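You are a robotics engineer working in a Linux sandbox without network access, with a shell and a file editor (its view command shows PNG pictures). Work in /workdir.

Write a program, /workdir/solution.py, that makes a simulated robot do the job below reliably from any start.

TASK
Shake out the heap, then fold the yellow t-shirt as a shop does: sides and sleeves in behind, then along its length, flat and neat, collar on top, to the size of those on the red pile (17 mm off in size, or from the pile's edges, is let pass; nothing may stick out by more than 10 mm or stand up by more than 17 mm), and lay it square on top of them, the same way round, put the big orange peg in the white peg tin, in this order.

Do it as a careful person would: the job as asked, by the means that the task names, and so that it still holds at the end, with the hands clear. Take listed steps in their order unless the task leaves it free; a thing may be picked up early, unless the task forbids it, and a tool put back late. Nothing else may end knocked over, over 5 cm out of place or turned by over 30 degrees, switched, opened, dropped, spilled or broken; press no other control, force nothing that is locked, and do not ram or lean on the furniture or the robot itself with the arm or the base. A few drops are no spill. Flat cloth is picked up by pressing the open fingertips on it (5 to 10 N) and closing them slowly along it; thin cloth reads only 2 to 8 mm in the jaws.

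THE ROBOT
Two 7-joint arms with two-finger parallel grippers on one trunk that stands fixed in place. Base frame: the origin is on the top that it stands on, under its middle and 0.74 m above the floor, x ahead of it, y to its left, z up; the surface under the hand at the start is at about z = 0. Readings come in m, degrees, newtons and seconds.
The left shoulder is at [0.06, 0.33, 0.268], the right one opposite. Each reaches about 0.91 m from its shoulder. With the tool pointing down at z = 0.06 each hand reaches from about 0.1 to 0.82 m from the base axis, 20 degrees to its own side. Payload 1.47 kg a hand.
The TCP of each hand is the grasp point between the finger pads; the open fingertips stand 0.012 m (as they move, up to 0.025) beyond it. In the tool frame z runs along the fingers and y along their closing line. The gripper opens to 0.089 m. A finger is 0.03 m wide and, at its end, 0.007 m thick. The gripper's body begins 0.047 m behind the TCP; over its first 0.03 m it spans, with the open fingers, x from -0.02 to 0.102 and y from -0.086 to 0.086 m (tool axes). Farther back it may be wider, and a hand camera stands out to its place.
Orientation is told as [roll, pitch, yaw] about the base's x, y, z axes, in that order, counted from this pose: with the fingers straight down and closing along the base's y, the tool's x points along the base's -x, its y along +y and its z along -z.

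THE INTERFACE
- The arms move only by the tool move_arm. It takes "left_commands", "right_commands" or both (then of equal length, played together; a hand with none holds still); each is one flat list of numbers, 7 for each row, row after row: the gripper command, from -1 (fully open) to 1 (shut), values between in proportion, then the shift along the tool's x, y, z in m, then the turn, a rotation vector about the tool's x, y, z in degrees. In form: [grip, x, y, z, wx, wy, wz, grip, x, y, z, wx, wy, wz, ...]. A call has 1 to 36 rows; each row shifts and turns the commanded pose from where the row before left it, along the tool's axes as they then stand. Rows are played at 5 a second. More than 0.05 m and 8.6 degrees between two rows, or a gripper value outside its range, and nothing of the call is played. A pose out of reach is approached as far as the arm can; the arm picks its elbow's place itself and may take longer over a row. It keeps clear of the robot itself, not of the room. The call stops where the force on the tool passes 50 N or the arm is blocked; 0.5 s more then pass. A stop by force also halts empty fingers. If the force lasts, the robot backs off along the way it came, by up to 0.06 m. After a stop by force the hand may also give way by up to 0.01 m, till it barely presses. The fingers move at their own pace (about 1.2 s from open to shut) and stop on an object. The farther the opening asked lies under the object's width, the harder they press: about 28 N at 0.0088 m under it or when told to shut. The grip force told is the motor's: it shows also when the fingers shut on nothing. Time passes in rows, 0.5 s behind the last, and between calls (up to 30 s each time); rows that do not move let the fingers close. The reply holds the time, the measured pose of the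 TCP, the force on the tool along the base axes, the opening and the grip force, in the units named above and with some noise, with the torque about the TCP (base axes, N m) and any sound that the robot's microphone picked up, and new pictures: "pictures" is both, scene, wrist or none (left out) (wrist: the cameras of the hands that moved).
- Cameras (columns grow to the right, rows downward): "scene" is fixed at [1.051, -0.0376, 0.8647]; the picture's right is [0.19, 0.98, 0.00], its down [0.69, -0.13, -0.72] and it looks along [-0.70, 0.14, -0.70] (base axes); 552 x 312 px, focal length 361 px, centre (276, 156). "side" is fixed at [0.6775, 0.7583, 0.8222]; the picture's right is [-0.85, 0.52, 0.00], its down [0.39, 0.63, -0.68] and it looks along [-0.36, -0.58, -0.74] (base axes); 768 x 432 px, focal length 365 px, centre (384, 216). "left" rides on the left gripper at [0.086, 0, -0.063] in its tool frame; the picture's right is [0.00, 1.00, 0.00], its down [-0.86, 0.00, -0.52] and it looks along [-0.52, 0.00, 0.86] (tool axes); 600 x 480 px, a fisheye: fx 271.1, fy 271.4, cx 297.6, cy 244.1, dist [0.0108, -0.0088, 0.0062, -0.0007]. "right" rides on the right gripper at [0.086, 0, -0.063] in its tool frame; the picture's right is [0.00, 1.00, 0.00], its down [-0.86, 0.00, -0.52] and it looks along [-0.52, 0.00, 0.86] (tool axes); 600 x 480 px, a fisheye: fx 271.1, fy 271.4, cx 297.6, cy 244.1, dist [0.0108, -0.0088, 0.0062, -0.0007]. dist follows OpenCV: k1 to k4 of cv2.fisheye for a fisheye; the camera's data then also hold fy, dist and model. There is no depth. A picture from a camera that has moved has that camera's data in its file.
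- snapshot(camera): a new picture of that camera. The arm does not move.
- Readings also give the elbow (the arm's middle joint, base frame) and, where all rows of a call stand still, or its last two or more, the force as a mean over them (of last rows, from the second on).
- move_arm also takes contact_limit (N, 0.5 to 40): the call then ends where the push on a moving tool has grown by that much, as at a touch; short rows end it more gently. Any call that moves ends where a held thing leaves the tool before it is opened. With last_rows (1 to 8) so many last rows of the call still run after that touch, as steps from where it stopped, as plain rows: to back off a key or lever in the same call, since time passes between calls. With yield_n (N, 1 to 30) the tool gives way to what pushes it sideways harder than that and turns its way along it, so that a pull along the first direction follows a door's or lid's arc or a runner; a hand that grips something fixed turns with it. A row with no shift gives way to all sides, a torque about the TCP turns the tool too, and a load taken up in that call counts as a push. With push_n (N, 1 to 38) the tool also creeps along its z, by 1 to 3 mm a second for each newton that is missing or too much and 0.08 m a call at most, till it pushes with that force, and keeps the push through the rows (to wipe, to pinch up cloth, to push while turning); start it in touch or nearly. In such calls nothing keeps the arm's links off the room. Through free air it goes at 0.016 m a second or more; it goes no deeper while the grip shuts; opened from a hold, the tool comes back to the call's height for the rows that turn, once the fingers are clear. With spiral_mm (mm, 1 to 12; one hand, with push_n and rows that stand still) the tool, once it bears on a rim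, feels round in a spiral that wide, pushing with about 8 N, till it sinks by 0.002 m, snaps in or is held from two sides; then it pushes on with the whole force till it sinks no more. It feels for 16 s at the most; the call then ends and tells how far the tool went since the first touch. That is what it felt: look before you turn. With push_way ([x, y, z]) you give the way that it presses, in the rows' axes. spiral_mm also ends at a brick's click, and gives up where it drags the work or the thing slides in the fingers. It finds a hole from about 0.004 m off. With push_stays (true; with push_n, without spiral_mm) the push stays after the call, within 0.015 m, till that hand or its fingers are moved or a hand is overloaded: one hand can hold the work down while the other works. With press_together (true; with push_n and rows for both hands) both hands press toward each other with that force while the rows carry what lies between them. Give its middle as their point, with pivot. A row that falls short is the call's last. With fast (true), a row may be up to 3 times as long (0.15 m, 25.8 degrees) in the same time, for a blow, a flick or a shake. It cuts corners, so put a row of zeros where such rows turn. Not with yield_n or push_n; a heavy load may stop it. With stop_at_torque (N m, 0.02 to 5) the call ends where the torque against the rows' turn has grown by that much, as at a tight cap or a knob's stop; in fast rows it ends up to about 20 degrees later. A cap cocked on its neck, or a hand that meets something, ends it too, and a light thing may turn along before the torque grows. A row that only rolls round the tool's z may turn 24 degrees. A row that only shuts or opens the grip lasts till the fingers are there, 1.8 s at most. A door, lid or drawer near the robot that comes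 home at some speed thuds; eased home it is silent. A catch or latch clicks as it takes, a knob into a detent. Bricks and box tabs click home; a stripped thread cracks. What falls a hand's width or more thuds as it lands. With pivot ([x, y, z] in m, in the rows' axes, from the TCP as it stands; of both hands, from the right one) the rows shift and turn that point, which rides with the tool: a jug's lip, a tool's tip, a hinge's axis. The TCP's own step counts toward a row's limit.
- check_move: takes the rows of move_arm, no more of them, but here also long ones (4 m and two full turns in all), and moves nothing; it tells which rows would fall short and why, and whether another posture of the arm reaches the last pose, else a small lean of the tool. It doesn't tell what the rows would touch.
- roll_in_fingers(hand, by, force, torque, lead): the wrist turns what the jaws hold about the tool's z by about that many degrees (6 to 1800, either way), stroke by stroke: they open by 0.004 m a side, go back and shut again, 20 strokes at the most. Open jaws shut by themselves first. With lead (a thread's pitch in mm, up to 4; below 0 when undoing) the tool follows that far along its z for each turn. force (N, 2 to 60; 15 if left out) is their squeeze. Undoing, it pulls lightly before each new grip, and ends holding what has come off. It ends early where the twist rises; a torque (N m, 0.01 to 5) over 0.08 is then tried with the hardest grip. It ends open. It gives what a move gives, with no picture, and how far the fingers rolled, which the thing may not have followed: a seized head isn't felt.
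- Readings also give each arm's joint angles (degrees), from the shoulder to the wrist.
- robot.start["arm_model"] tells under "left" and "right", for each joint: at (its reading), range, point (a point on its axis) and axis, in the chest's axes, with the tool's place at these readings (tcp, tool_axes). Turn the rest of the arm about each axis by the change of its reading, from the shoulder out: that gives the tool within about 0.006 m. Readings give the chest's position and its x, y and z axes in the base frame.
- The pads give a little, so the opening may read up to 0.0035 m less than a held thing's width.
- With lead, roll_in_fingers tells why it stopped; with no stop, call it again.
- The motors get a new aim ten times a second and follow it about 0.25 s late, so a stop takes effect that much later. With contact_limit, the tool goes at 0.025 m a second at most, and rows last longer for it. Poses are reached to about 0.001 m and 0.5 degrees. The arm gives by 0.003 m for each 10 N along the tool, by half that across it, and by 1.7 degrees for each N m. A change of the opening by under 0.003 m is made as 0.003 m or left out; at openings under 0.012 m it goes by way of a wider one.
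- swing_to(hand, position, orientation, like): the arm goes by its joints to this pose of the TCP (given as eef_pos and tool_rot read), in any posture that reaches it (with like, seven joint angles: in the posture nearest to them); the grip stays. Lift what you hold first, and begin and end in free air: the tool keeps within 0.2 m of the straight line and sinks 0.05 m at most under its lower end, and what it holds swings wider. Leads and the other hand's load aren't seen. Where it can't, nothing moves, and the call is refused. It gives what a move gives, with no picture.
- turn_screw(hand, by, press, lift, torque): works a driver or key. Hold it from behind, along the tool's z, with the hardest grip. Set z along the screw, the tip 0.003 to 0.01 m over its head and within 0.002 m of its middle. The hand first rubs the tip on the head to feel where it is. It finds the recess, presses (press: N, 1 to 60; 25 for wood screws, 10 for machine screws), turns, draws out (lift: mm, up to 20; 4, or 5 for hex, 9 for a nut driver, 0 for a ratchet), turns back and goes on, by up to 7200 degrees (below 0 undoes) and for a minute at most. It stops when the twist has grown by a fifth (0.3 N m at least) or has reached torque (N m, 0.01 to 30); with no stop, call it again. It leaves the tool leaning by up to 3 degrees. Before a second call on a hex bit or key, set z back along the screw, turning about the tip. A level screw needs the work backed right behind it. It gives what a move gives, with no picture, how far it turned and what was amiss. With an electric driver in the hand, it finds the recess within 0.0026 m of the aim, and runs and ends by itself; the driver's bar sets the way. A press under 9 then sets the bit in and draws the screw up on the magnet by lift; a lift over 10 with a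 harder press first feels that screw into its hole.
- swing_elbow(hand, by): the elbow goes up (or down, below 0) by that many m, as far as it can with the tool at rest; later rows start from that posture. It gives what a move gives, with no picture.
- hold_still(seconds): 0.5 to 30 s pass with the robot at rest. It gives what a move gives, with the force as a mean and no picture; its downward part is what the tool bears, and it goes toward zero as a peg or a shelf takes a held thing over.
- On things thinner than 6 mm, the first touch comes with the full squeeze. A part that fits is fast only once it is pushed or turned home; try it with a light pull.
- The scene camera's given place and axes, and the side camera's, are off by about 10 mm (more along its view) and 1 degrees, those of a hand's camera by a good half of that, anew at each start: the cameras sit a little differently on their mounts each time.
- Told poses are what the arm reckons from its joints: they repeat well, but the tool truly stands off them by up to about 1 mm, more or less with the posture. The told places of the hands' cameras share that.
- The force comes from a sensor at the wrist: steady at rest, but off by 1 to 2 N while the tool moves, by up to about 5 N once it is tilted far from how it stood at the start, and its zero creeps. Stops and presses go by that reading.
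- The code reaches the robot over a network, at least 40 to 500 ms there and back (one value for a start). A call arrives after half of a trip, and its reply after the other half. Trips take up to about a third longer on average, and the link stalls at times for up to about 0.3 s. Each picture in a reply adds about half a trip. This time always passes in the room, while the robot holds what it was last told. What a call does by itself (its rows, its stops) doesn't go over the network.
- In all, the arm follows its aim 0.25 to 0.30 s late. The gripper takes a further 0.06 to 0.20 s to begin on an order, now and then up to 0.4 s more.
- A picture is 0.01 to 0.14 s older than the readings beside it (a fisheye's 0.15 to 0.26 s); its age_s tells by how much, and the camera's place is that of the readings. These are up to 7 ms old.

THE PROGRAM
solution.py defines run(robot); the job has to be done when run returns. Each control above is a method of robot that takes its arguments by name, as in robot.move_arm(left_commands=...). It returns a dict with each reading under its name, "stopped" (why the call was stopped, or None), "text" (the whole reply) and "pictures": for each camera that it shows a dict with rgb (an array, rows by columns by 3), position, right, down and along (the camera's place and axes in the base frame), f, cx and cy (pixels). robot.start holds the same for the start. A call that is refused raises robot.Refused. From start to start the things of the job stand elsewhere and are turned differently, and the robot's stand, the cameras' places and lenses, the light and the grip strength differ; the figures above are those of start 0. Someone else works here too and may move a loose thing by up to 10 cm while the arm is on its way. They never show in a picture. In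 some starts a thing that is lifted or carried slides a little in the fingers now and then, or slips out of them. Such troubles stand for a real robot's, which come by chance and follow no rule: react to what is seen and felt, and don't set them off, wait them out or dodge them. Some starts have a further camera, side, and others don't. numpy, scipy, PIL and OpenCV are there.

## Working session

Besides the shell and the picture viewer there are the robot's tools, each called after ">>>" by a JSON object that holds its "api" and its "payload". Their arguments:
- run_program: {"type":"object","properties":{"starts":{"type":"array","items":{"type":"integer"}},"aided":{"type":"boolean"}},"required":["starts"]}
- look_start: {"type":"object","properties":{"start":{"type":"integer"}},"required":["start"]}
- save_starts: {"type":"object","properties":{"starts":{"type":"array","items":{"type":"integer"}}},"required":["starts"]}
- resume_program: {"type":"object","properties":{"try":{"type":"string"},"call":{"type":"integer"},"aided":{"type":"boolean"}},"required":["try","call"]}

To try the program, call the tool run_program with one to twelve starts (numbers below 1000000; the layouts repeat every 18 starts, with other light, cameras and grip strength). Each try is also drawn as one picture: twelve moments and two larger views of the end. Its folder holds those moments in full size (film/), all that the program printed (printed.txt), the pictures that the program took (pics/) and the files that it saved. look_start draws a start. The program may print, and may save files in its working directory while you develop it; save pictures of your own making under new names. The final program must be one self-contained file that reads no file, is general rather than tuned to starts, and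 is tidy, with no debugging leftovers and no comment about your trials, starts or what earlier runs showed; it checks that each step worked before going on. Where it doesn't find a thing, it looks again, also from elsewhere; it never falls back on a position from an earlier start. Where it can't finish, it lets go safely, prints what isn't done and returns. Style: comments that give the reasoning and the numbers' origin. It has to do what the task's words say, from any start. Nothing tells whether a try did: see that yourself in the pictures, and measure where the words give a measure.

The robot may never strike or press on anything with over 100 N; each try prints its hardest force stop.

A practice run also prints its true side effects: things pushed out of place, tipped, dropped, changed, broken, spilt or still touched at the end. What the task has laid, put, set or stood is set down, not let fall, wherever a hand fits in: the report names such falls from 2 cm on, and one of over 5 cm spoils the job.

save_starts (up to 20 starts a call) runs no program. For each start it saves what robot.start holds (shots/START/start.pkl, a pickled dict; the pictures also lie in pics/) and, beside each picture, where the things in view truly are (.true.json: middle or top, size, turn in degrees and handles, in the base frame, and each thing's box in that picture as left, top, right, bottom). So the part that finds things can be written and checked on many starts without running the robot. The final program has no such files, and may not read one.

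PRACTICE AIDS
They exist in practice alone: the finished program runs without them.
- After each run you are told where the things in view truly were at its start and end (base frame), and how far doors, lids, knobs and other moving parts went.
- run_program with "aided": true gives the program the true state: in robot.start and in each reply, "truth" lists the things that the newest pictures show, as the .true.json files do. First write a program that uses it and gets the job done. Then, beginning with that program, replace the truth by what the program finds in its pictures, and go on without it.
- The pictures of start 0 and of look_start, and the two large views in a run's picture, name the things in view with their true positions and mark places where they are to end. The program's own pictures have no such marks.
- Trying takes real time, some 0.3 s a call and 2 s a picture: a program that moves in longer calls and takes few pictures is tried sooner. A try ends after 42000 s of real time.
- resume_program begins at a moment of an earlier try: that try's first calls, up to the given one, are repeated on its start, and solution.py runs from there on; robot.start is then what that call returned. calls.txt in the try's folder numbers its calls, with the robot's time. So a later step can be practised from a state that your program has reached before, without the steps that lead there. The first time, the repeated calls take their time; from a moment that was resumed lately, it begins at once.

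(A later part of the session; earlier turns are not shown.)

```bash
cd /workdir && ls && wc -l src/*.py exp/*.py tools/* && cat src/p1_motion.py
```

```text
__pycache__
base.py
exp
job.py
pics
runs
shots
solution.py
src
start0
tools
view
vis.py
   52 src/dev.py
  272 src/p1_motion.py
  363 src/p2_vision.py
  433 src/p3_job.py
   24 exp/dry.py
   54 exp/e005.py
  180 exp/e011.py
    8 exp/e013.py
   15 exp/e014.py
   26 exp/reach.py
    4 tools/build.sh
   20 tools/data.py
   32 tools/geo.py
   38 tools/kv.py
   14 tools/layouts.py
   34 tools/mock.py
   22 tools/mock2.py
   22 tools/mock3.py
   16 tools/montage.py
    3 tools/stage.py
    4 tools/tv.py
 1636 total
"""Shake out a heaped t-shirt, fold it as a shop does, lay it on the red pile, put the peg in its tin.

Only the two hand cameras are used, since washing hangs in front of the fixed one. Lengths are in m and
angles in degrees, in the base frame, where the table top is z = 0.
"""
import cv2
import numpy as np
from scipy import ndimage
from scipy.spatial import cKDTree
from scipy.spatial.transform import Rotation

UP = np.array([0.0, 0.0, 1.0])
BOTH = ("left", "right")
SIDE = {"left": 1, "right": -1}
SIDES = np.array([1.0, -1.0])


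class Setback(Exception):
    """A step did not come off. The hands let go, and the work goes on from a new look."""


def unit(v):
    return v / (np.linalg.norm(v, axis=-1, keepdims=True) + 1e-12)


def flat(v):
    """Points or directions of two or three numbers, laid into the table's plane."""
    v = np.asarray(v, float)
    return np.concatenate([v[..., :2], np.zeros(v.shape[:-1] + (1,))], axis=-1)


def heading(angle):
    angle = np.radians(angle)
    return np.stack([np.cos(angle), np.sin(angle), 0 * angle], axis=-1)


def azimuth(v):
    return np.degrees(np.arctan2(v[..., 1], v[..., 0]))


def wrap(angle, period=360):
    return (angle + period / 2) % period - period / 2


def column(values):
    """One number for each hand, shaped so that it scales one vector for each hand."""
    return np.reshape(values, (-1, 1))


# ---------------------------------------------------------------------------------------------------------
# Moving. A pose is seven numbers: the place of the shut fingertips, the yaw (the azimuth of the hand's camera
# side), the lean (a level vector, as long as the angle by which the fingers point that way), and the gap.
# ---------------------------------------------------------------------------------------------------------

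OPEN = 0.089          # the widest gap of the fingers
TIP = 0.0245          # shut fingertips stand this far beyond the TCP
WRIST = 0.27          # from the TCP back to the wrist, by the arm's model
WRIST_OFFSET = 0.076  # the model's sideways step from the wrist to the forearm
SPAN = (0.145, 0.638)  # from shoulder to forearm's end, a little inside what the elbow's range allows
WRIST_TURN = 160      # the last joint turns 170 degrees either way from the arm's azimuth; 10 are kept in hand
ROW_SHIFT, ROW_TURN = 0.049, 8.5
ROWS_A_CALL = 26
SHOULDER = {hand: np.array([0.06, 0.33 * SIDE[hand], 0.268]) for hand in BOTH}
HAND_DOWN = np.diag([-1.0, 1.0, -1.0])  # the tool's axes at roll, pitch and yaw 0


def tip_rise(gap):
    """How much higher than shut ones the fingertips stand at this gap: they swing on links of 0.055 m."""
    return TIP + 0.030 - np.sqrt(0.055 ** 2 - (gap / 2 - 0.009) ** 2)


def tool_axes(yaw, lean):
    upright = np.column_stack([heading(yaw), np.cross(-UP, heading(yaw)), -UP])
    return Rotation.from_rotvec(np.cross(-UP, lean), degrees=True).as_matrix() @ upright


def tool_frame(hand, pose):
    """The TCP and the axes for a pose; the hand leans out or in as far as it must to reach it."""
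    tip, lean = pose[:3], flat(pose[4:6])
    outward = unit(flat(tip - SHOULDER[hand]))
    for _ in range(100):
        axes = tool_axes(pose[3], lean)
        wrist = tip - (TIP + WRIST) * axes[:, 2] - SHOULDER[hand]
        along = wrist @ axes[:, 2]
        span = np.hypot(np.linalg.norm(wrist - along * axes[:, 2]) - WRIST_OFFSET, along)
        if SPAN[0] < span < SPAN[1]:
            break
        lean = lean + outward * (0.5 if span >= SPAN[1] else -0.5)
    return tip - TIP * axes[:, 2], axes


def row_between(old, new):
    """The shift and the turn, in the old frame's axes, that lead from one tool frame to the next."""
    turn = Rotation.from_matrix(old[1].T @ new[1]).as_rotvec(degrees=True)
    return old[1].T @ (new[0] - old[0]), turn


def within_turn(hand, place, yaw):
    """The nearest yaw that the last joint can give at this place."""
    arm = azimuth(place - SHOULDER[hand])
    return np.clip(yaw, arm - WRIST_TURN, arm + WRIST_TURN)


class Arms:
    """The robot with its newest readings."""

    def __init__(self, robot):
        self.robot = robot
        self.reading = dict(robot.start)
        self.gap = {hand: OPEN for hand in BOTH}
        self.lean = {hand: np.zeros(2) for hand in BOTH}  # as last asked for, without what reach added to it

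    def call(self, control, **arguments):
        try:
            reply = getattr(self.robot, control)(**arguments)
        except self.robot.Refused as refusal:
            self.reading.update(self.robot.hold_still(seconds=0.5))
            raise Setback(f"the robot refused a move: {refusal}") from refusal
        self.reading.update(reply)
        return reply

    def frame(self, hand):
        axes = Rotation.from_euler("xyz", self.reading[hand + "_tool_rot"], degrees=True).as_matrix()
        return np.array(self.reading[hand + "_eef_pos"], float), axes @ HAND_DOWN

    def pose(self, hand):
        tcp, axes = self.frame(hand)
        tip = tcp + TIP * axes[:, 2]
        lean = unit(flat(axes[:, 2])) * np.degrees(np.arccos(np.clip(-axes[2, 2], -1, 1)))
        upright = Rotation.from_rotvec(np.cross(UP, lean), degrees=True).as_matrix() @ axes
        arm = azimuth(tip - SHOULDER[hand])
        return np.r_[tip, arm + wrap(azimuth(upright[:, 0]) - arm), lean[:2], self.gap[hand]]

    def opening(self, hand):
        return self.reading[hand + "_opening"]

    def swing(self, hand, at, yaw, lean):
        """Goes by the joints into the plain elbow-up posture, from which the yaw has its whole range."""
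        tcp, axes = tool_frame(hand, np.r_[at, yaw, lean[:2]])
        arm = azimuth(tcp - SHOULDER[hand])
        like = [-SIDE[hand] * arm, -25, 0, 130, 0, 85, SIDE[hand] * (yaw - arm)]
        self.call("swing_to", hand=hand, position=tcp.tolist(), like=[float(q) for q in like],
                  orientation=Rotation.from_matrix(axes @ HAND_DOWN).as_euler("xyz", degrees=True).tolist())

    def raise_elbow(self, hand):
        """The elbow wanders sideways from move to move, and low down it soon is in the other joints' way."""
        if abs(np.prod(np.sin(np.radians(self.reading[hand + "_joint angles"][1:3])))) > 0.17:
            self.call("swing_elbow", hand=hand, by=0.3)

    def move(self, *hands):
        return Move(self, hands)


class Move:
    """A path for one hand, or for two in step. Each argument is one value for all of them or one for each."""

    def __init__(self, arms, hands):
        self.arms, self.hands = arms, hands
        self.lean = np.array([arms.lean[hand] for hand in hands])
        self.restart()

    def restart(self):
        self.poses = [np.array([self.arms.pose(hand) for hand in self.hands])]
        self.frames = [[self.arms.frame(hand) for hand in self.hands]]

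    @property
    def tip(self):
        return self.poses[-1][:, :3]

    @property
    def yaw(self):
        return self.poses[-1][:, 3]

    def to(self, at=None, yaw=None, lean=None, gap=None, rows=1, step=ROW_SHIFT):
        """Goes straight to a pose, in as many rows as the limits of a row ask for."""
        start, goal = self.poses[-1].copy(), self.poses[-1].copy()
        if at is not None:
            goal[:, :3] = at
        if yaw is not None:
            goal[:, 3] = yaw
        if lean is not None:
            self.lean[:] = lean[..., :2]
        if at is not None or lean is not None:
            goal[:, 4:6] = self.lean
        if gap is not None:
            start[:, 6] = goal[:, 6] = gap
        far = max(np.linalg.norm((goal - start)[:, :3], axis=1).max() / step,
                  np.abs(goal - start)[:, 3].max() / ROW_TURN)
        least = max(rows, int(np.ceil(far)))
        for rows in range(least, least + 40):
            poses = np.linspace(start, goal, rows + 1)[1:]
            frames = [[tool_frame(hand, pose) for hand, pose in zip(self.hands, row)] for row in poses]
            steps = [row_between(old, new) for before, after in zip([self.frames[-1]] + frames, frames)
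                     for old, new in zip(before, after)]
            if all(np.linalg.norm(shift) <= max(step, ROW_SHIFT) and np.linalg.norm(turn) <= ROW_TURN
                   for shift, turn in steps):
                self.poses += list(poses)
                self.frames += frames
                return self
        raise Setback("a place is out of reach")

    def by(self, shift, **options):
        return self.to(self.tip + shift, **options)

    def wait(self, rows=1):
        return self.to(rows=rows)

    def play(self, pictures="none", **options):
        """Plays the rows so far and returns the last reply; the path then goes on from where the hands are."""
        count = len(self.poses) - 1
        for part in np.array_split(np.arange(count), -(-count // ROWS_A_CALL)):
            commands = {}
            for k, hand in enumerate(self.hands):
                rows = [np.r_[(1 - 2 * self.poses[i + 1][k, 6] / OPEN,
                               *row_between(self.frames[i][k], self.frames[i + 1][k]))] for i in part]
                commands[hand + "_commands"] = np.concatenate(rows).tolist()
                self.arms.gap[hand], self.arms.lean[hand] = self.poses[part[-1] + 1][k, 6], self.lean[k].copy()
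            reply = self.arms.call("move_arm", pictures=pictures if part[-1] == count - 1 else "none",
                                   **commands, **options)
            if reply["stopped"] and "contact_limit" in options:
                break
            short = max(np.linalg.norm(self.arms.frame(hand)[0] - frame[0])
                        for hand, frame in zip(self.hands, self.frames[part[-1] + 1]))
            if reply["stopped"] or short > 0.02:
                raise Setback(reply["stopped"] or "a hand fell short of its place")
        self.restart()
        return reply

    def pinch(self, edge, inward, yaw, inside=0.024, above=0.06, thickness=0.0, floor=0.0):
        """Takes a cloth's edge, one finger pressing it down at `inside` from the edge, the other beside it.

        The hand moves inward while it shuts: the inner finger stays put, and the outer one pushes the edge up
        against it. With `thickness` the hand leans so that the outer finger reaches the table and no layer
        slips under it; aiming 2 mm too deep makes the 5 to 10 N.
        """
        def lean(gap):
            return inward * np.degrees(np.arcsin(thickness / (max(gap, 0.01 + 1.5 * thickness) + 0.007)))

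        gap = inside + 0.012
        middle = flat(edge) + inward * column(inside - gap / 2) + UP * (floor + max(thickness / 2 - 0.002, -thickness))
        self.to(middle + UP * above, yaw, lean(gap), gap).to(middle + UP * (0.016 + thickness))
        self.to(middle - UP * tip_rise(gap)).wait()
        rows = round(gap / 0.012)
        for k in range(rows):
            lower = tip_rise(max(0.02, gap * (1 - k / rows)))
            self.to(middle + inward * 0.4 * gap * (k + 1) / rows - UP * lower, None, lean(gap * (1 - (k + 1) / rows)), 0)
        return self.wait()

    def fold_over(self, end, lean=0, turn=0):
        """Carries pinched cloth over to `end` on a tent-shaped way, on which the flap never pulls at its fold."""
        start, yaw, first = self.tip.copy(), self.yaw.copy(), flat(self.lean)
        half = np.linalg.norm(flat(end - start), axis=1, keepdims=True) / 2
        rows = max(6, int(np.ceil(half.max() / 0.013)), int(np.abs(turn).max() / 7.5))
        for k in np.arange(1, rows + 1) / rows:
            s = (k + (1 - np.cos(np.pi * k)) / 2) / 2
            height = half * (0.375 * np.sqrt(max(0, 1 - (2 * s - 1) ** 2)) + 0.45 * (1 - abs(2 * s - 1)))
            self.to(start + (end - start) * s + UP * (height + 0.004 * (k < 1)), yaw + turn * k,
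                    first * (1 - k) + unit(flat(start - end)) * lean * k)
        return self

    def release(self, way, gap=0.03):
        """Opens, and strokes the bit that stood between the fingers flat along `way` before it rises."""
        self.to(gap=gap).by(way * 0.012 + UP * 0.003).by(way * 0.012 + UP * 0.008)
        return self.by(way * 0.006 + UP * 0.02).by(UP * 0.045)

    def check_hold(self):
        """Shut fingers read 0 when empty and at least 2 mm on cloth."""
        for hand in self.hands:
            if self.arms.opening(hand) < 0.001:
                raise Setback(f"the {hand} hand holds nothing")
        return self
```

```bash
cd /workdir && cat src/p3_job.py
```

```text
# ---------------------------------------------------------------------------------------------------------
# The job.
# ---------------------------------------------------------------------------------------------------------

LEFTWARD = np.array([0.0, 1.0, 0.0])
PAIR = column(SIDES) * LEFTWARD  # from a point midway between the hands to the left one and to the right one
STRIP_YAW = 0
FOLD_LEAN = 0
SIDE_PINCH = {1: (0.0025, 0.024, 0.018, 0), -1: (0.0025, 0.024, 0.018, 0)}
LENGTH_FOLD = "hem"
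CARRY_INSIDE = 0.03
LEAD_U = 0.0
CLIMB = 0.10
ROUNDS = 16


class Job:
    def __init__(self, robot):
        self.arms = Arms(robot)
        self.mount = {hand: np.zeros(6) for hand in BOTH}
        self.table = None
        self.lane = 0.0  # the y of the free strip of table on which the shirt is worked
        self.last_seen = {}

    # ----- looking -----

    def look(self, move):
        """Plays a move and takes a picture with each of its hands; two still rows let the pictures catch up."""
        pictures = move.wait(2).play(pictures="wrist")["pictures"]
        return [View(pictures.get(hand) or self.arms.call("snapshot", camera=hand)["pictures"][hand],
                     self.arms.opening(hand), self.mount[hand]) for hand in move.hands]

    def survey(self):
        """Turns both cameras round above the table, to calibrate them and to see where things are."""
        # Yaw, lean toward the camera's side, and place of the left hand; the right one mirrors it.
        tour = ((140, 10, (0.36, 0.28, 0.275)), (90, 20, (0.36, 0.29, 0.275)), (0, 20, (0.33, 0.28, 0.275)),
                (-80, 10, (0.36, 0.28, 0.215)), (45, 15, (0.41, 0.20, 0.18)))
        views = []
        for yaw, lean, place in tour:
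            places, yaws = np.array(place) * [[1, 1, 1], [1, -1, 1]], SIDES * yaw
            if not views:
                for k in (1, 0):
                    self.arms.swing(BOTH[k], places[k], yaws[k], lean * heading(yaws[k]))
            views.append(self.look(self.arms.move(*BOTH).to(places, yaws, lean * heading(yaws), OPEN)))
        self.take_stock(views)

    def take_stock(self, pairs):
        views = []
        for hand, own in zip(BOTH, zip(*pairs)):
            self.mount[hand] = camera_mount(own, [0.38, 0.22 * SIDE[hand]])
            views += [View(view.picture, view.opening, self.mount[hand]) for view in own]
        self.table = Table(views)
        grid = Grid([0.4, 0.0], np.array([0.4, 0.9]), 0.002)
        for name, colour, z in (("shirt", yellow, 0.02), ("pile", red, PILE_TOP)):
            for outline in self.table.patches(views, grid, z, colour, 0.008, share=0.6)[:1]:
                self.last_seen[name] = outline.centre
        peg, tin = find_peg(views, grid, self.table), find_tin(views, grid, self.table)
        others = [o.points for o in self.table.patches(views, grid, 0.02, neither_shirt_nor_table, 0.002, 0.7, -0.01)]
        if peg is not None:
            self.last_seen["peg"] = peg[0]
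            others.append(peg[0] + 0.02 * PAIR)
        if tin is not None:
            self.last_seen["tin"] = tin
            others.append(tin + TIN_RADIUS * PAIR)
        # The shirt needs 0.24 m to either side. Both hands reach best in the middle, so the lane keeps near it.
        taken = np.concatenate(others + [self.table.corners])
        taken = taken[(taken[:, 0] > 0.15)][:, 1]
        lanes = np.arange(-0.2, 0.2, 0.005)
        room = np.abs(taken - lanes[:, None]).min(axis=1)
        self.lane = lanes[np.argmax(np.minimum(room, 0.245) - 0.1 * np.abs(lanes))]

    def alone(self, hand):
        """A move for one hand, after the other has gone out of the way."""
        other = BOTH[hand == "left"]
        side = SIDE[other]
        aside = np.array([0.36, side * max(side * self.lane + 0.33, 0.3), 0.26])
        move = self.arms.move(other)
        if np.linalg.norm(move.tip - aside) > 0.03:
            move.to(aside, 90 * side, 0 * UP, OPEN).play()
        return self.arms.move(hand)

    def views_of(self, spot):
        """Two views from above a spot: by both hands over the lane, else one after the other by the nearer hand."""
        spot = np.array([np.clip(spot[0], 0.24, self.table.far_edge - 0.17), spot[1], 0.26])
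        if abs(spot[1] - self.lane) < 0.13:
            views = self.look(self.arms.move(*BOTH).to(spot + 0.11 * PAIR, 90 * SIDES, 0 * UP, OPEN))
        else:
            hand = BOTH[int(spot[1] < self.lane)]
            outward = SIDE[hand] * LEFTWARD
            move = self.alone(hand)
            # The camera looks 31 degrees inward from the fingers, so this lean has it look nearly straight down.
            views = (self.look(move.to(spot - 0.02 * outward, 90 * SIDE[hand], 22 * outward, OPEN))
                     + self.look(move.to(spot - 0.09 * outward + [0.03, 0, -0.04], lean=30 * outward)))
        for hand in BOTH:
            self.arms.raise_elbow(hand)
        return views

    def search(self, name, find):
        """Finds a thing where it was last seen, or else anywhere on the table, and measures it from right above.

        `find` takes the views and a map round their spot, and gives the thing's place and its measures, or None.
        """
        sweep = [np.array([x, y, 0.0]) for y in (0.5, 0.25, 0.0, -0.25, -0.5) for x in (0.3, 0.5)]
        for spot in [self.last_seen.get(name, sweep[4])] + sweep:
            for _ in range(3):
                found = find(self.views_of(spot), Grid(spot, np.array([0.36, 0.42]), 0.0015))
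                if found is None:
                    break
                self.last_seen[name] = found[0]
                if np.linalg.norm(flat(found[0] - spot)) < 0.13:
                    return found[1]
                spot = found[0]
        raise Setback(f"the {name} is not in sight")

    def find_patch(self, name, colour, z):
        def find(views, grid):
            found = self.table.patches(views, grid, z, colour, 0.008, beyond=-0.004 if colour is yellow else 0.01)
            return (found[0].centre, found[0]) if found else None
        return self.search(name, find)

    def find_shirt(self, z=0.004):
        return self.find_patch("shirt", yellow, z)

    # ----- handling -----

    def yaw_for(self, hand, place, closing, liked):
        """A yaw at which the fingers close about along `closing`, with the camera short of the table's far edge."""
        exact = wrap(azimuth(closing) + 90, 180) + np.array([-180, 0, 180])
        yaws = within_turn(hand, place, exact)
        too_far = place[0] + 0.12 * heading(yaws)[:, 0] > self.table.far_edge
        return yaws[np.argmin(np.abs(yaws - exact) + 0.1 * np.abs(yaws - liked) + 100 * too_far)]

    def take(self, move, edges, inward, liked, **options):
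        """Pinches the edges, lifts them a little and makes sure that they came along."""
        edges, inward = np.broadcast_arrays(np.atleast_2d(edges), inward)
        yaws = [self.yaw_for(*one) for one in zip(move.hands, edges, inward, np.resize(liked, len(edges)))]
        move.pinch(edges, inward, yaws, **options).by(UP * 0.006).play()
        return move.check_hold()

    def let_go(self):
        """Sets down in the lane what is held, opens and lifts the hands."""
        holding = [hand for hand in BOTH if self.arms.gap[hand] < 0.02 and self.arms.opening(hand) > 0.001]
        if holding:
            move = self.arms.move(*holding)
            if move.tip[:, 2].max() > 0.04:
                shift = flat(np.array([0.38, self.lane, 0]) - move.tip.mean(axis=0))
                move.by(shift + UP * max(0, 0.15 - move.tip[:, 2].min())).to(flat(move.tip) + UP * 0.06).play()
                move.to(flat(move.tip) + UP * 0.003).play(contact_limit=4)
        move = self.arms.move(*BOTH)
        move.to(gap=np.maximum(move.poses[0][:, 6], 0.035))
        move.to(flat(move.tip) + UP * np.maximum(move.tip[:, 2:], 0.18)).play()

    # ----- shaking out -----

    def pull_taut(self, move, x, z, most):
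        """Lifts what both hands hold and parts them till it pulls; returns half of the span that just holds it."""
        half = np.linalg.norm(move.tip[0] - move.tip[1]) / 2
        middle = np.array([x, self.lane, z])
        if half < most - 0.012:
            move.to(middle + (half - 0.003) * PAIR).play()
            move.to(middle + most * PAIR, step=0.005).play(contact_limit=2)
            # The stop comes a quarter of a second late, which is 6 mm for each hand.
            half = np.linalg.norm(move.check_hold().tip[0] - move.tip[1]) / 2 - 0.006
        move.to(middle + half * PAIR)
        return half

    def shake(self, outline, way):
        """Lifts the shirt by one corner, shakes it, and lays it across the lane with its lowest part at the right."""
        corner, inward = outline.farthest_corner(way)
        move = self.take(self.alone("left"), corner, inward, 0, inside=0.035, above=0.15)
        start = self.lane - 0.2
        move.by([-0.03, 0, 0.24]).to([0.42, self.lane + 0.08, 0.53], STRIP_YAW).play()
        for _ in range(2):
            move.by([0, -0.04, -0.07], step=0.09).wait().by([0, 0.04, 0.07], step=0.09).wait()
        move.play(fast=True)
        move.to([0.40, start, 0.52]).wait(2).to([0.40, start + 0.03, 0.42])
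        move.to([0.41, start + 0.25, 0.195]).to([0.42, start + 0.43, 0.085]).play()
        self.last_seen["shirt"] = np.array([0.4, self.lane, 0])
        move.check_hold()

    def take_other_end(self, way):
        """The right hand takes the corner that hung lowest: the other sleeve, or the hem's corner on that side."""
        move = self.arms.move("right")
        spot = np.array([0.40, self.lane - 0.2, 0.19])
        views = self.look(move.to(spot, -90, -15 * LEFTWARD, OPEN))
        found = self.table.patches(views, Grid(spot, 0.3, 0.0015), 0.005, yellow, 0.004)
        if not found:
            raise Setback("the shirt's end is not in sight")
        self.take(move, *found[0].farthest_corner(way), -20, inside=0.03)

    def lay_by_ends(self):
        """Stretches the shirt between the hands and drags it onto the table, so the hem trails toward the robot."""
        move = self.arms.move(*BOTH)
        move.by(UP * 0.03).to(move.tip.mean(axis=0) * [1, 1, 0] + UP * 0.15 + (move.tip - move.tip.mean(axis=0))
                              * [1, 1, 0], [STRIP_YAW, -STRIP_YAW])
        half = self.pull_taut(move, 0.28, 0.33, 0.23)
        for x, z in ((0.24, 0.31), (0.26, 0.24), (0.46, 0.045), (0.52, 0.012)):
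            move.to(np.array([x, self.lane, z]) + half * PAIR)
        move.wait().release(PAIR).play()

    def lay_by_hem(self, corners, inward):
        """Hangs the shirt by its hem, so that the collar falls open, and lays it down with the collar farthest."""
        edges = corners - 0.018 * column(SIDES) * unit(corners[0] - corners[1])
        move = self.take(self.arms.move(*BOTH), edges, inward, 90 * SIDES)
        hang = SHIRT_LENGTH - 0.02
        collar = min(0.615, self.table.far_edge - 0.015)
        half = np.linalg.norm(edges[0] - edges[1]) / 2
        move.to(np.array([0.40, self.lane, 0.19]) + half * PAIR, 90 * SIDES)
        # Touching down 4 cm too far out has the whole shirt dragged by that much, which draws it smooth.
        half = self.pull_taut(move, collar + 0.03, hang + 0.04, HEM_WIDTH / 2 - 0.005)
        move.wait(2)
        for x, z in ((collar + 0.025, hang), (collar - hang + 0.075, 0.04)):
            move.to(np.array([x, self.lane, z]) + half * PAIR)
        move.to(np.array([collar - hang, self.lane, 0.006]) + half * PAIR, step=0.03)
        move.wait().release(heading(180)).play()
        self.last_seen["shirt"] = np.array([collar - 0.19, self.lane, 0])

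    def spread(self):
        """Shakes the shirt out till it lies flat on its front, collar farthest; returns its frame and outline."""
        by_hem = shakes = 0
        just_shaken = False
        for _ in range(ROUNDS):
            try:
                outline = self.find_shirt()
                hem = find_hem(outline)
                shirt = hem and find_flat_shirt(outline, hem)
                if shirt and by_hem:
                    return shirt, outline
                if hem and by_hem < 3:
                    by_hem += 1
                    self.lay_by_hem(*hem)
                elif just_shaken and np.ptp(outline.points[:, 0]) > 0.21:
                    # It lies spread between a sleeve and the hem; the other sleeve is the near corner at the right.
                    just_shaken = False
                    ends = [outline.farthest_corner(heading(angle)) for angle in (70, -140)]
                    self.take(self.arms.move(*BOTH), *map(np.array, zip(*ends)), 0, inside=0.03)
                    self.lay_by_ends()
                else:
                    in_lane = abs(outline.centre[1] - self.lane) < 0.2
                    self.shake(outline, heading(70 if in_lane else -72))
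                    by_hem, shakes = 0, shakes + 1
                    self.take_other_end(heading(-105 if shakes % 2 else -75))
                    self.lay_by_ends()
                    just_shaken = True
            except Setback as setback:
                print(f"Trying again, since {setback}.")
                self.let_go()
        raise Setback("the shirt would not lie flat")

    # ----- folding -----

    def fold_side(self, shirt, outline, side, line):
        """Folds one side and its sleeve onto the back, so that the fold's outer edge comes to lie at u = line."""
        thickness, inside, up, slant = SIDE_PINCH[side]
        u, v = shirt.measures(outline.points)
        hem_v = np.max(v[np.abs(side * u - 0.12) < 0.01])
        hem = shirt.place(side * np.max(side * u[np.abs(v - hem_v + 0.03) < 0.008]), hem_v - up)
        sleeve = outline.points[np.argmax(np.where((v > 0.09) & (v < 0.17), side * u - 0.2 * v, -1))]
        # The hand of that side takes the hem; the other one reaches past it to the sleeve.
        order = np.s_[::side]
        edges = np.array([hem, sleeve])[order]
        inward = -side * shirt.across
        turn = np.array([side * slant, 0])[order]
        move = self.arms.move(*BOTH)
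        ready = edges + UP * 0.14
        ready[int(side > 0), 1] = self.lane - side * 0.08
        self.take(move.to(ready, turn, 0 * UP), edges, heading(azimuth(inward) + turn), turn, inside=inside, thickness=thickness)
        # The bend takes up 8 mm more cloth than a sharp crease would.
        u, v = shirt.measures(move.tip)
        line = line - side * 0.03 * (v - 0.11)
        move.fold_over(shirt.place(2 * line + side * 0.008 - u, v) + UP * 0.012, FOLD_LEAN, -2 * turn)
        move.release(heading(azimuth(inward) - turn)).play()

    def fold_length(self, shirt, outline, middle, length):
        u, v = shirt.measures(outline.points)
        across = middle + 0.062 * SIDES * np.sign(shirt.across[1])
        move = self.arms.move(*BOTH)
        if LENGTH_FOLD == "hem":
            edges = shirt.place(across, np.array([np.max(v[np.abs(u - a) < 0.012]) for a in across]))
            self.take(move, edges, -shirt.down, 90 * SIDES, thickness=0.005)
            u, v = shirt.measures(move.tip)
            move.fold_over(shirt.place(u, 2 * length + 0.016 - v) + UP * 0.022, FOLD_LEAN)
            move.release(-shirt.down).play()
            self.last_seen["shirt"] = shirt.place(middle, length / 2)
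            return shirt.down
        across = middle + 0.072 * SIDES * np.sign(shirt.across[1])
        edges = shirt.place(across, np.array([np.min(v[np.abs(u - a) < 0.005]) for a in across]))
        self.take(move, edges, shirt.down, 90 * SIDES, inside=0.036, thickness=0.004)
        u, v = shirt.measures(move.tip)
        move.by(-shirt.down * 0.07 + UP * 0.01, step=0.025)
        move.fold_over(shirt.place(u, 2 * (length - 0.016) + 0.016 - v - 0.07) + UP * 0.016, FOLD_LEAN / 2)
        move.release(shirt.down, 0.04).play()
        self.last_seen["shirt"] = shirt.place(middle, 1.5 * length - 0.07)
        return -shirt.down

    def fold(self, shirt, outline, pile):
        width, length = pile.width + 0.01, pile.length + 0.01
        self.fold_side(shirt, outline, 1, width / 2)
        outline = self.find_shirt(0.006)
        u, v = shirt.measures(outline.points)
        first = np.median(u[(u > 0) & (v > 0.06) & (v < 0.2)])
        self.fold_side(shirt, outline, -1, first - width)
        outline = self.find_shirt(0.006)
        u, v = shirt.measures(outline.points)
        body = (v > 0.06) & (v < 0.34)
        middle = (np.median(u[body & (u > 0)]) + np.median(u[body & (u < 0)])) / 2
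        down = self.fold_length(shirt, outline, middle, length + v.min())
        return Packet(self.find_shirt(0.012), down)

    def turn_over(self, packet, bearing):
        """Hangs the packet by both ends of its fold, and lays it down face up with the fold toward `bearing`."""
        inward = -packet.frame.down
        edges = packet.frame.place(0.064 * SIDES, np.full(2, packet.length))
        move = self.take(self.arms.move(*BOTH), edges, inward, 90 * SIDES, inside=0.028, thickness=0.008)
        hang = packet.length - 0.015
        start, yaw = flat(move.tip), move.yaw.copy()
        move.to(start + inward * 0.03 + UP * 0.06, lean=0 * UP).to(start + inward * 0.13 + UP * (hang - 0.02))
        move.to(start + inward * 0.14 + UP * (hang + 0.04))
        turn, way = wrap(bearing - azimuth(inward)), heading(bearing)
        apart = start - start.mean(axis=0)
        here, spot = move.tip.mean(axis=0), np.array([0.46, self.lane, 0]) - way * 0.15
        for k in np.linspace(0, 1, 2 + int(abs(turn) / 8))[1:]:
            pair = Rotation.from_rotvec(UP * turn * k, degrees=True).apply(apart)
            move.to(here + flat(spot - here) * k + pair, yaw + turn * k)
        move.wait().play()
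        move.to(spot + pair + way * 0.01 + UP * hang).to(spot + pair + way * (hang - 0.03) + UP * 0.05, step=0.04)
        move.to(spot + pair + way * (hang + 0.03) + UP * 0.014, step=0.025)
        move.wait().to(gap=0.035).by(way * 0.004 + UP * 0.02).by(UP * 0.05).play()
        self.last_seen["shirt"] = spot + way * 0.14
        return Packet(self.find_shirt(0.012), way)

    # ----- stacking -----

    def find_pile(self):
        return Packet(self.find_patch("pile", red, PILE_TOP - 0.005))

    def stack(self, packet):
        """Draws the packet by its fold over the table and up onto the pile; it follows as a trailer does."""
        pile = self.find_pile()
        move = self.alone("left")
        corner = abs(LEAD_U) > 0.08
        edge = packet.frame.place(LEAD_U, packet.length - 0.008 * corner)
        inward = unit(packet.centre - edge) if corner else -packet.frame.down
        liked = azimuth(-inward) - 90
        self.take(move.to(edge + UP * 0.18, liked, 0 * UP), edge, inward, liked, inside=CARRY_INSIDE, thickness=0.006)
        held = flat(move.tip[0])
        u, v = packet.frame.measures(held)
        end = pile.frame.place(u, v + (pile.length - packet.length) / 2)
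        first, last = unit(held - packet.centre), unit(end - pile.centre)
        bend = pile.centre - last * (0.235 + 0.5 * abs(LEAD_U))
        axle, twist = held - first * 0.17, move.yaw[0] - azimuth(first)
        way = unit(bend - axle)

        def steer(axle, bearing, z, step=0.035):
            move.to(axle + heading(bearing) * (0.17 - 0.35 * max(0, z - 0.03)) + UP * z, bearing + twist, 0 * UP, step=step)

        def turn(axle, old, new, z):
            for bearing in np.linspace(old, new, 2 + int(abs(new - old) / 8))[1:]:
                steer(axle, bearing, z)

        turn(axle, azimuth(first), azimuth(way), 0.02)
        steer(bend - way * min(0.2, np.linalg.norm(bend - axle) / 2), azimuth(way), 0.025)
        steer(bend, azimuth(way), CLIMB)
        move.play()
        turn(bend, azimuth(way), azimuth(last) % 360, CLIMB)
        move.play()
        move.check_hold().to(end - last * 0.11 + UP * CLIMB, step=0.025)
        move.to(end + UP * (PILE_TOP + 0.012), step=0.02)
        move.wait().to(gap=0.035).by(last * 0.004 + UP * 0.02).by(UP * 0.05).play()
        self.last_seen["shirt"] = pile.centre
        return pile, Packet(self.find_shirt(PILE_TOP + 0.012), pile.frame.down)

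    def hang_over(self, packet):
        pile = self.find_pile()
        move = self.alone("left")
        corner = abs(LEAD_U) > 0.08
        edge = packet.frame.place(-LEAD_U, packet.length - 0.008 * corner)
        inward = unit(packet.centre - edge)
        liked = azimuth(inward) - 90
        self.take(move.to(edge + UP * 0.18, liked, 0 * UP), edge, inward, liked, inside=CARRY_INSIDE, thickness=0.006)
        start = flat(move.tip[0])
        u, v = packet.frame.measures(start)
        end = pile.frame.place(-u, v + (pile.length - packet.length) / 2) + UP * PILE_TOP
        ahead = unit(flat(pile.centre - end))
        hang = np.linalg.norm(start - packet.centre) + np.linalg.norm(edge - packet.centre)
        yaw = move.yaw + (azimuth(-ahead) - azimuth(inward)) % 360
        move.to(start + inward * 0.03 + UP * 0.06, lean=0 * UP).to(start + inward * 0.15 + UP * (hang - 0.02))
        move.to(start + inward * 0.16 + UP * (hang + 0.08)).play()
        move.to(end + ahead * (hang + 0.03) + UP * (hang + 0.04), yaw).wait(2).play()
        move.check_hold().to(end + ahead * (hang + 0.02) + UP * hang)
        move.to(end + ahead * 0.06 + UP * 0.04, step=0.035).to(end + UP * 0.012, step=0.02)
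        move.wait().to(gap=0.035).by(-ahead * 0.004 + UP * 0.02).by(UP * 0.05).play()
        self.last_seen["shirt"] = pile.centre
        return pile, Packet(self.find_shirt(PILE_TOP + 0.012), pile.frame.down)

    # ----- the peg -----

    def find_peg(self):
        def find(views, grid):
            peg = find_peg(views, grid, self.table)
            return peg and (peg[0], peg)
        return self.search("peg", find)

    def find_tin(self):
        def find(views, grid):
            tin = find_tin(views, grid, self.table)
            return None if tin is None else (tin, tin)
        return self.search("tin", find)

    def put_peg_away(self):
        tin = self.find_tin()
        peg, axis = self.find_peg()
        hand = BOTH[int(tin[1] < 0)]
        move = self.alone(hand)
        yaw = self.yaw_for(hand, peg, np.cross(axis, UP), 0)
        views = self.look(move.to(peg + UP * 0.11, yaw, 0 * UP, 0.045))
        peg, axis = find_peg(views, Grid(peg, 0.2, 0.001), self.table)
        move.to(peg + UP * 0.035, self.yaw_for(hand, peg, np.cross(axis, UP), yaw)).to(peg + UP * 0.003, rows=2)
        move.wait().to(gap=0.008).wait().by(UP * 0.12).play()
        views = self.look(move.to(tin + UP * 0.12))
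        tin = find_tin(views, Grid(tin, 0.2, 0.001), self.table)
        move.to(tin + UP * 0.065).play()
        move.to(tin + UP * 0.006).play(contact_limit=4)
        self.look(move.to(gap=0.028).by(UP * 0.12))


def run(robot):
    job = Job(robot)
    job.survey()
    pile = job.find_pile()
    job.stack(job.fold(*job.spread(), pile))
    job.put_peg_away()
```

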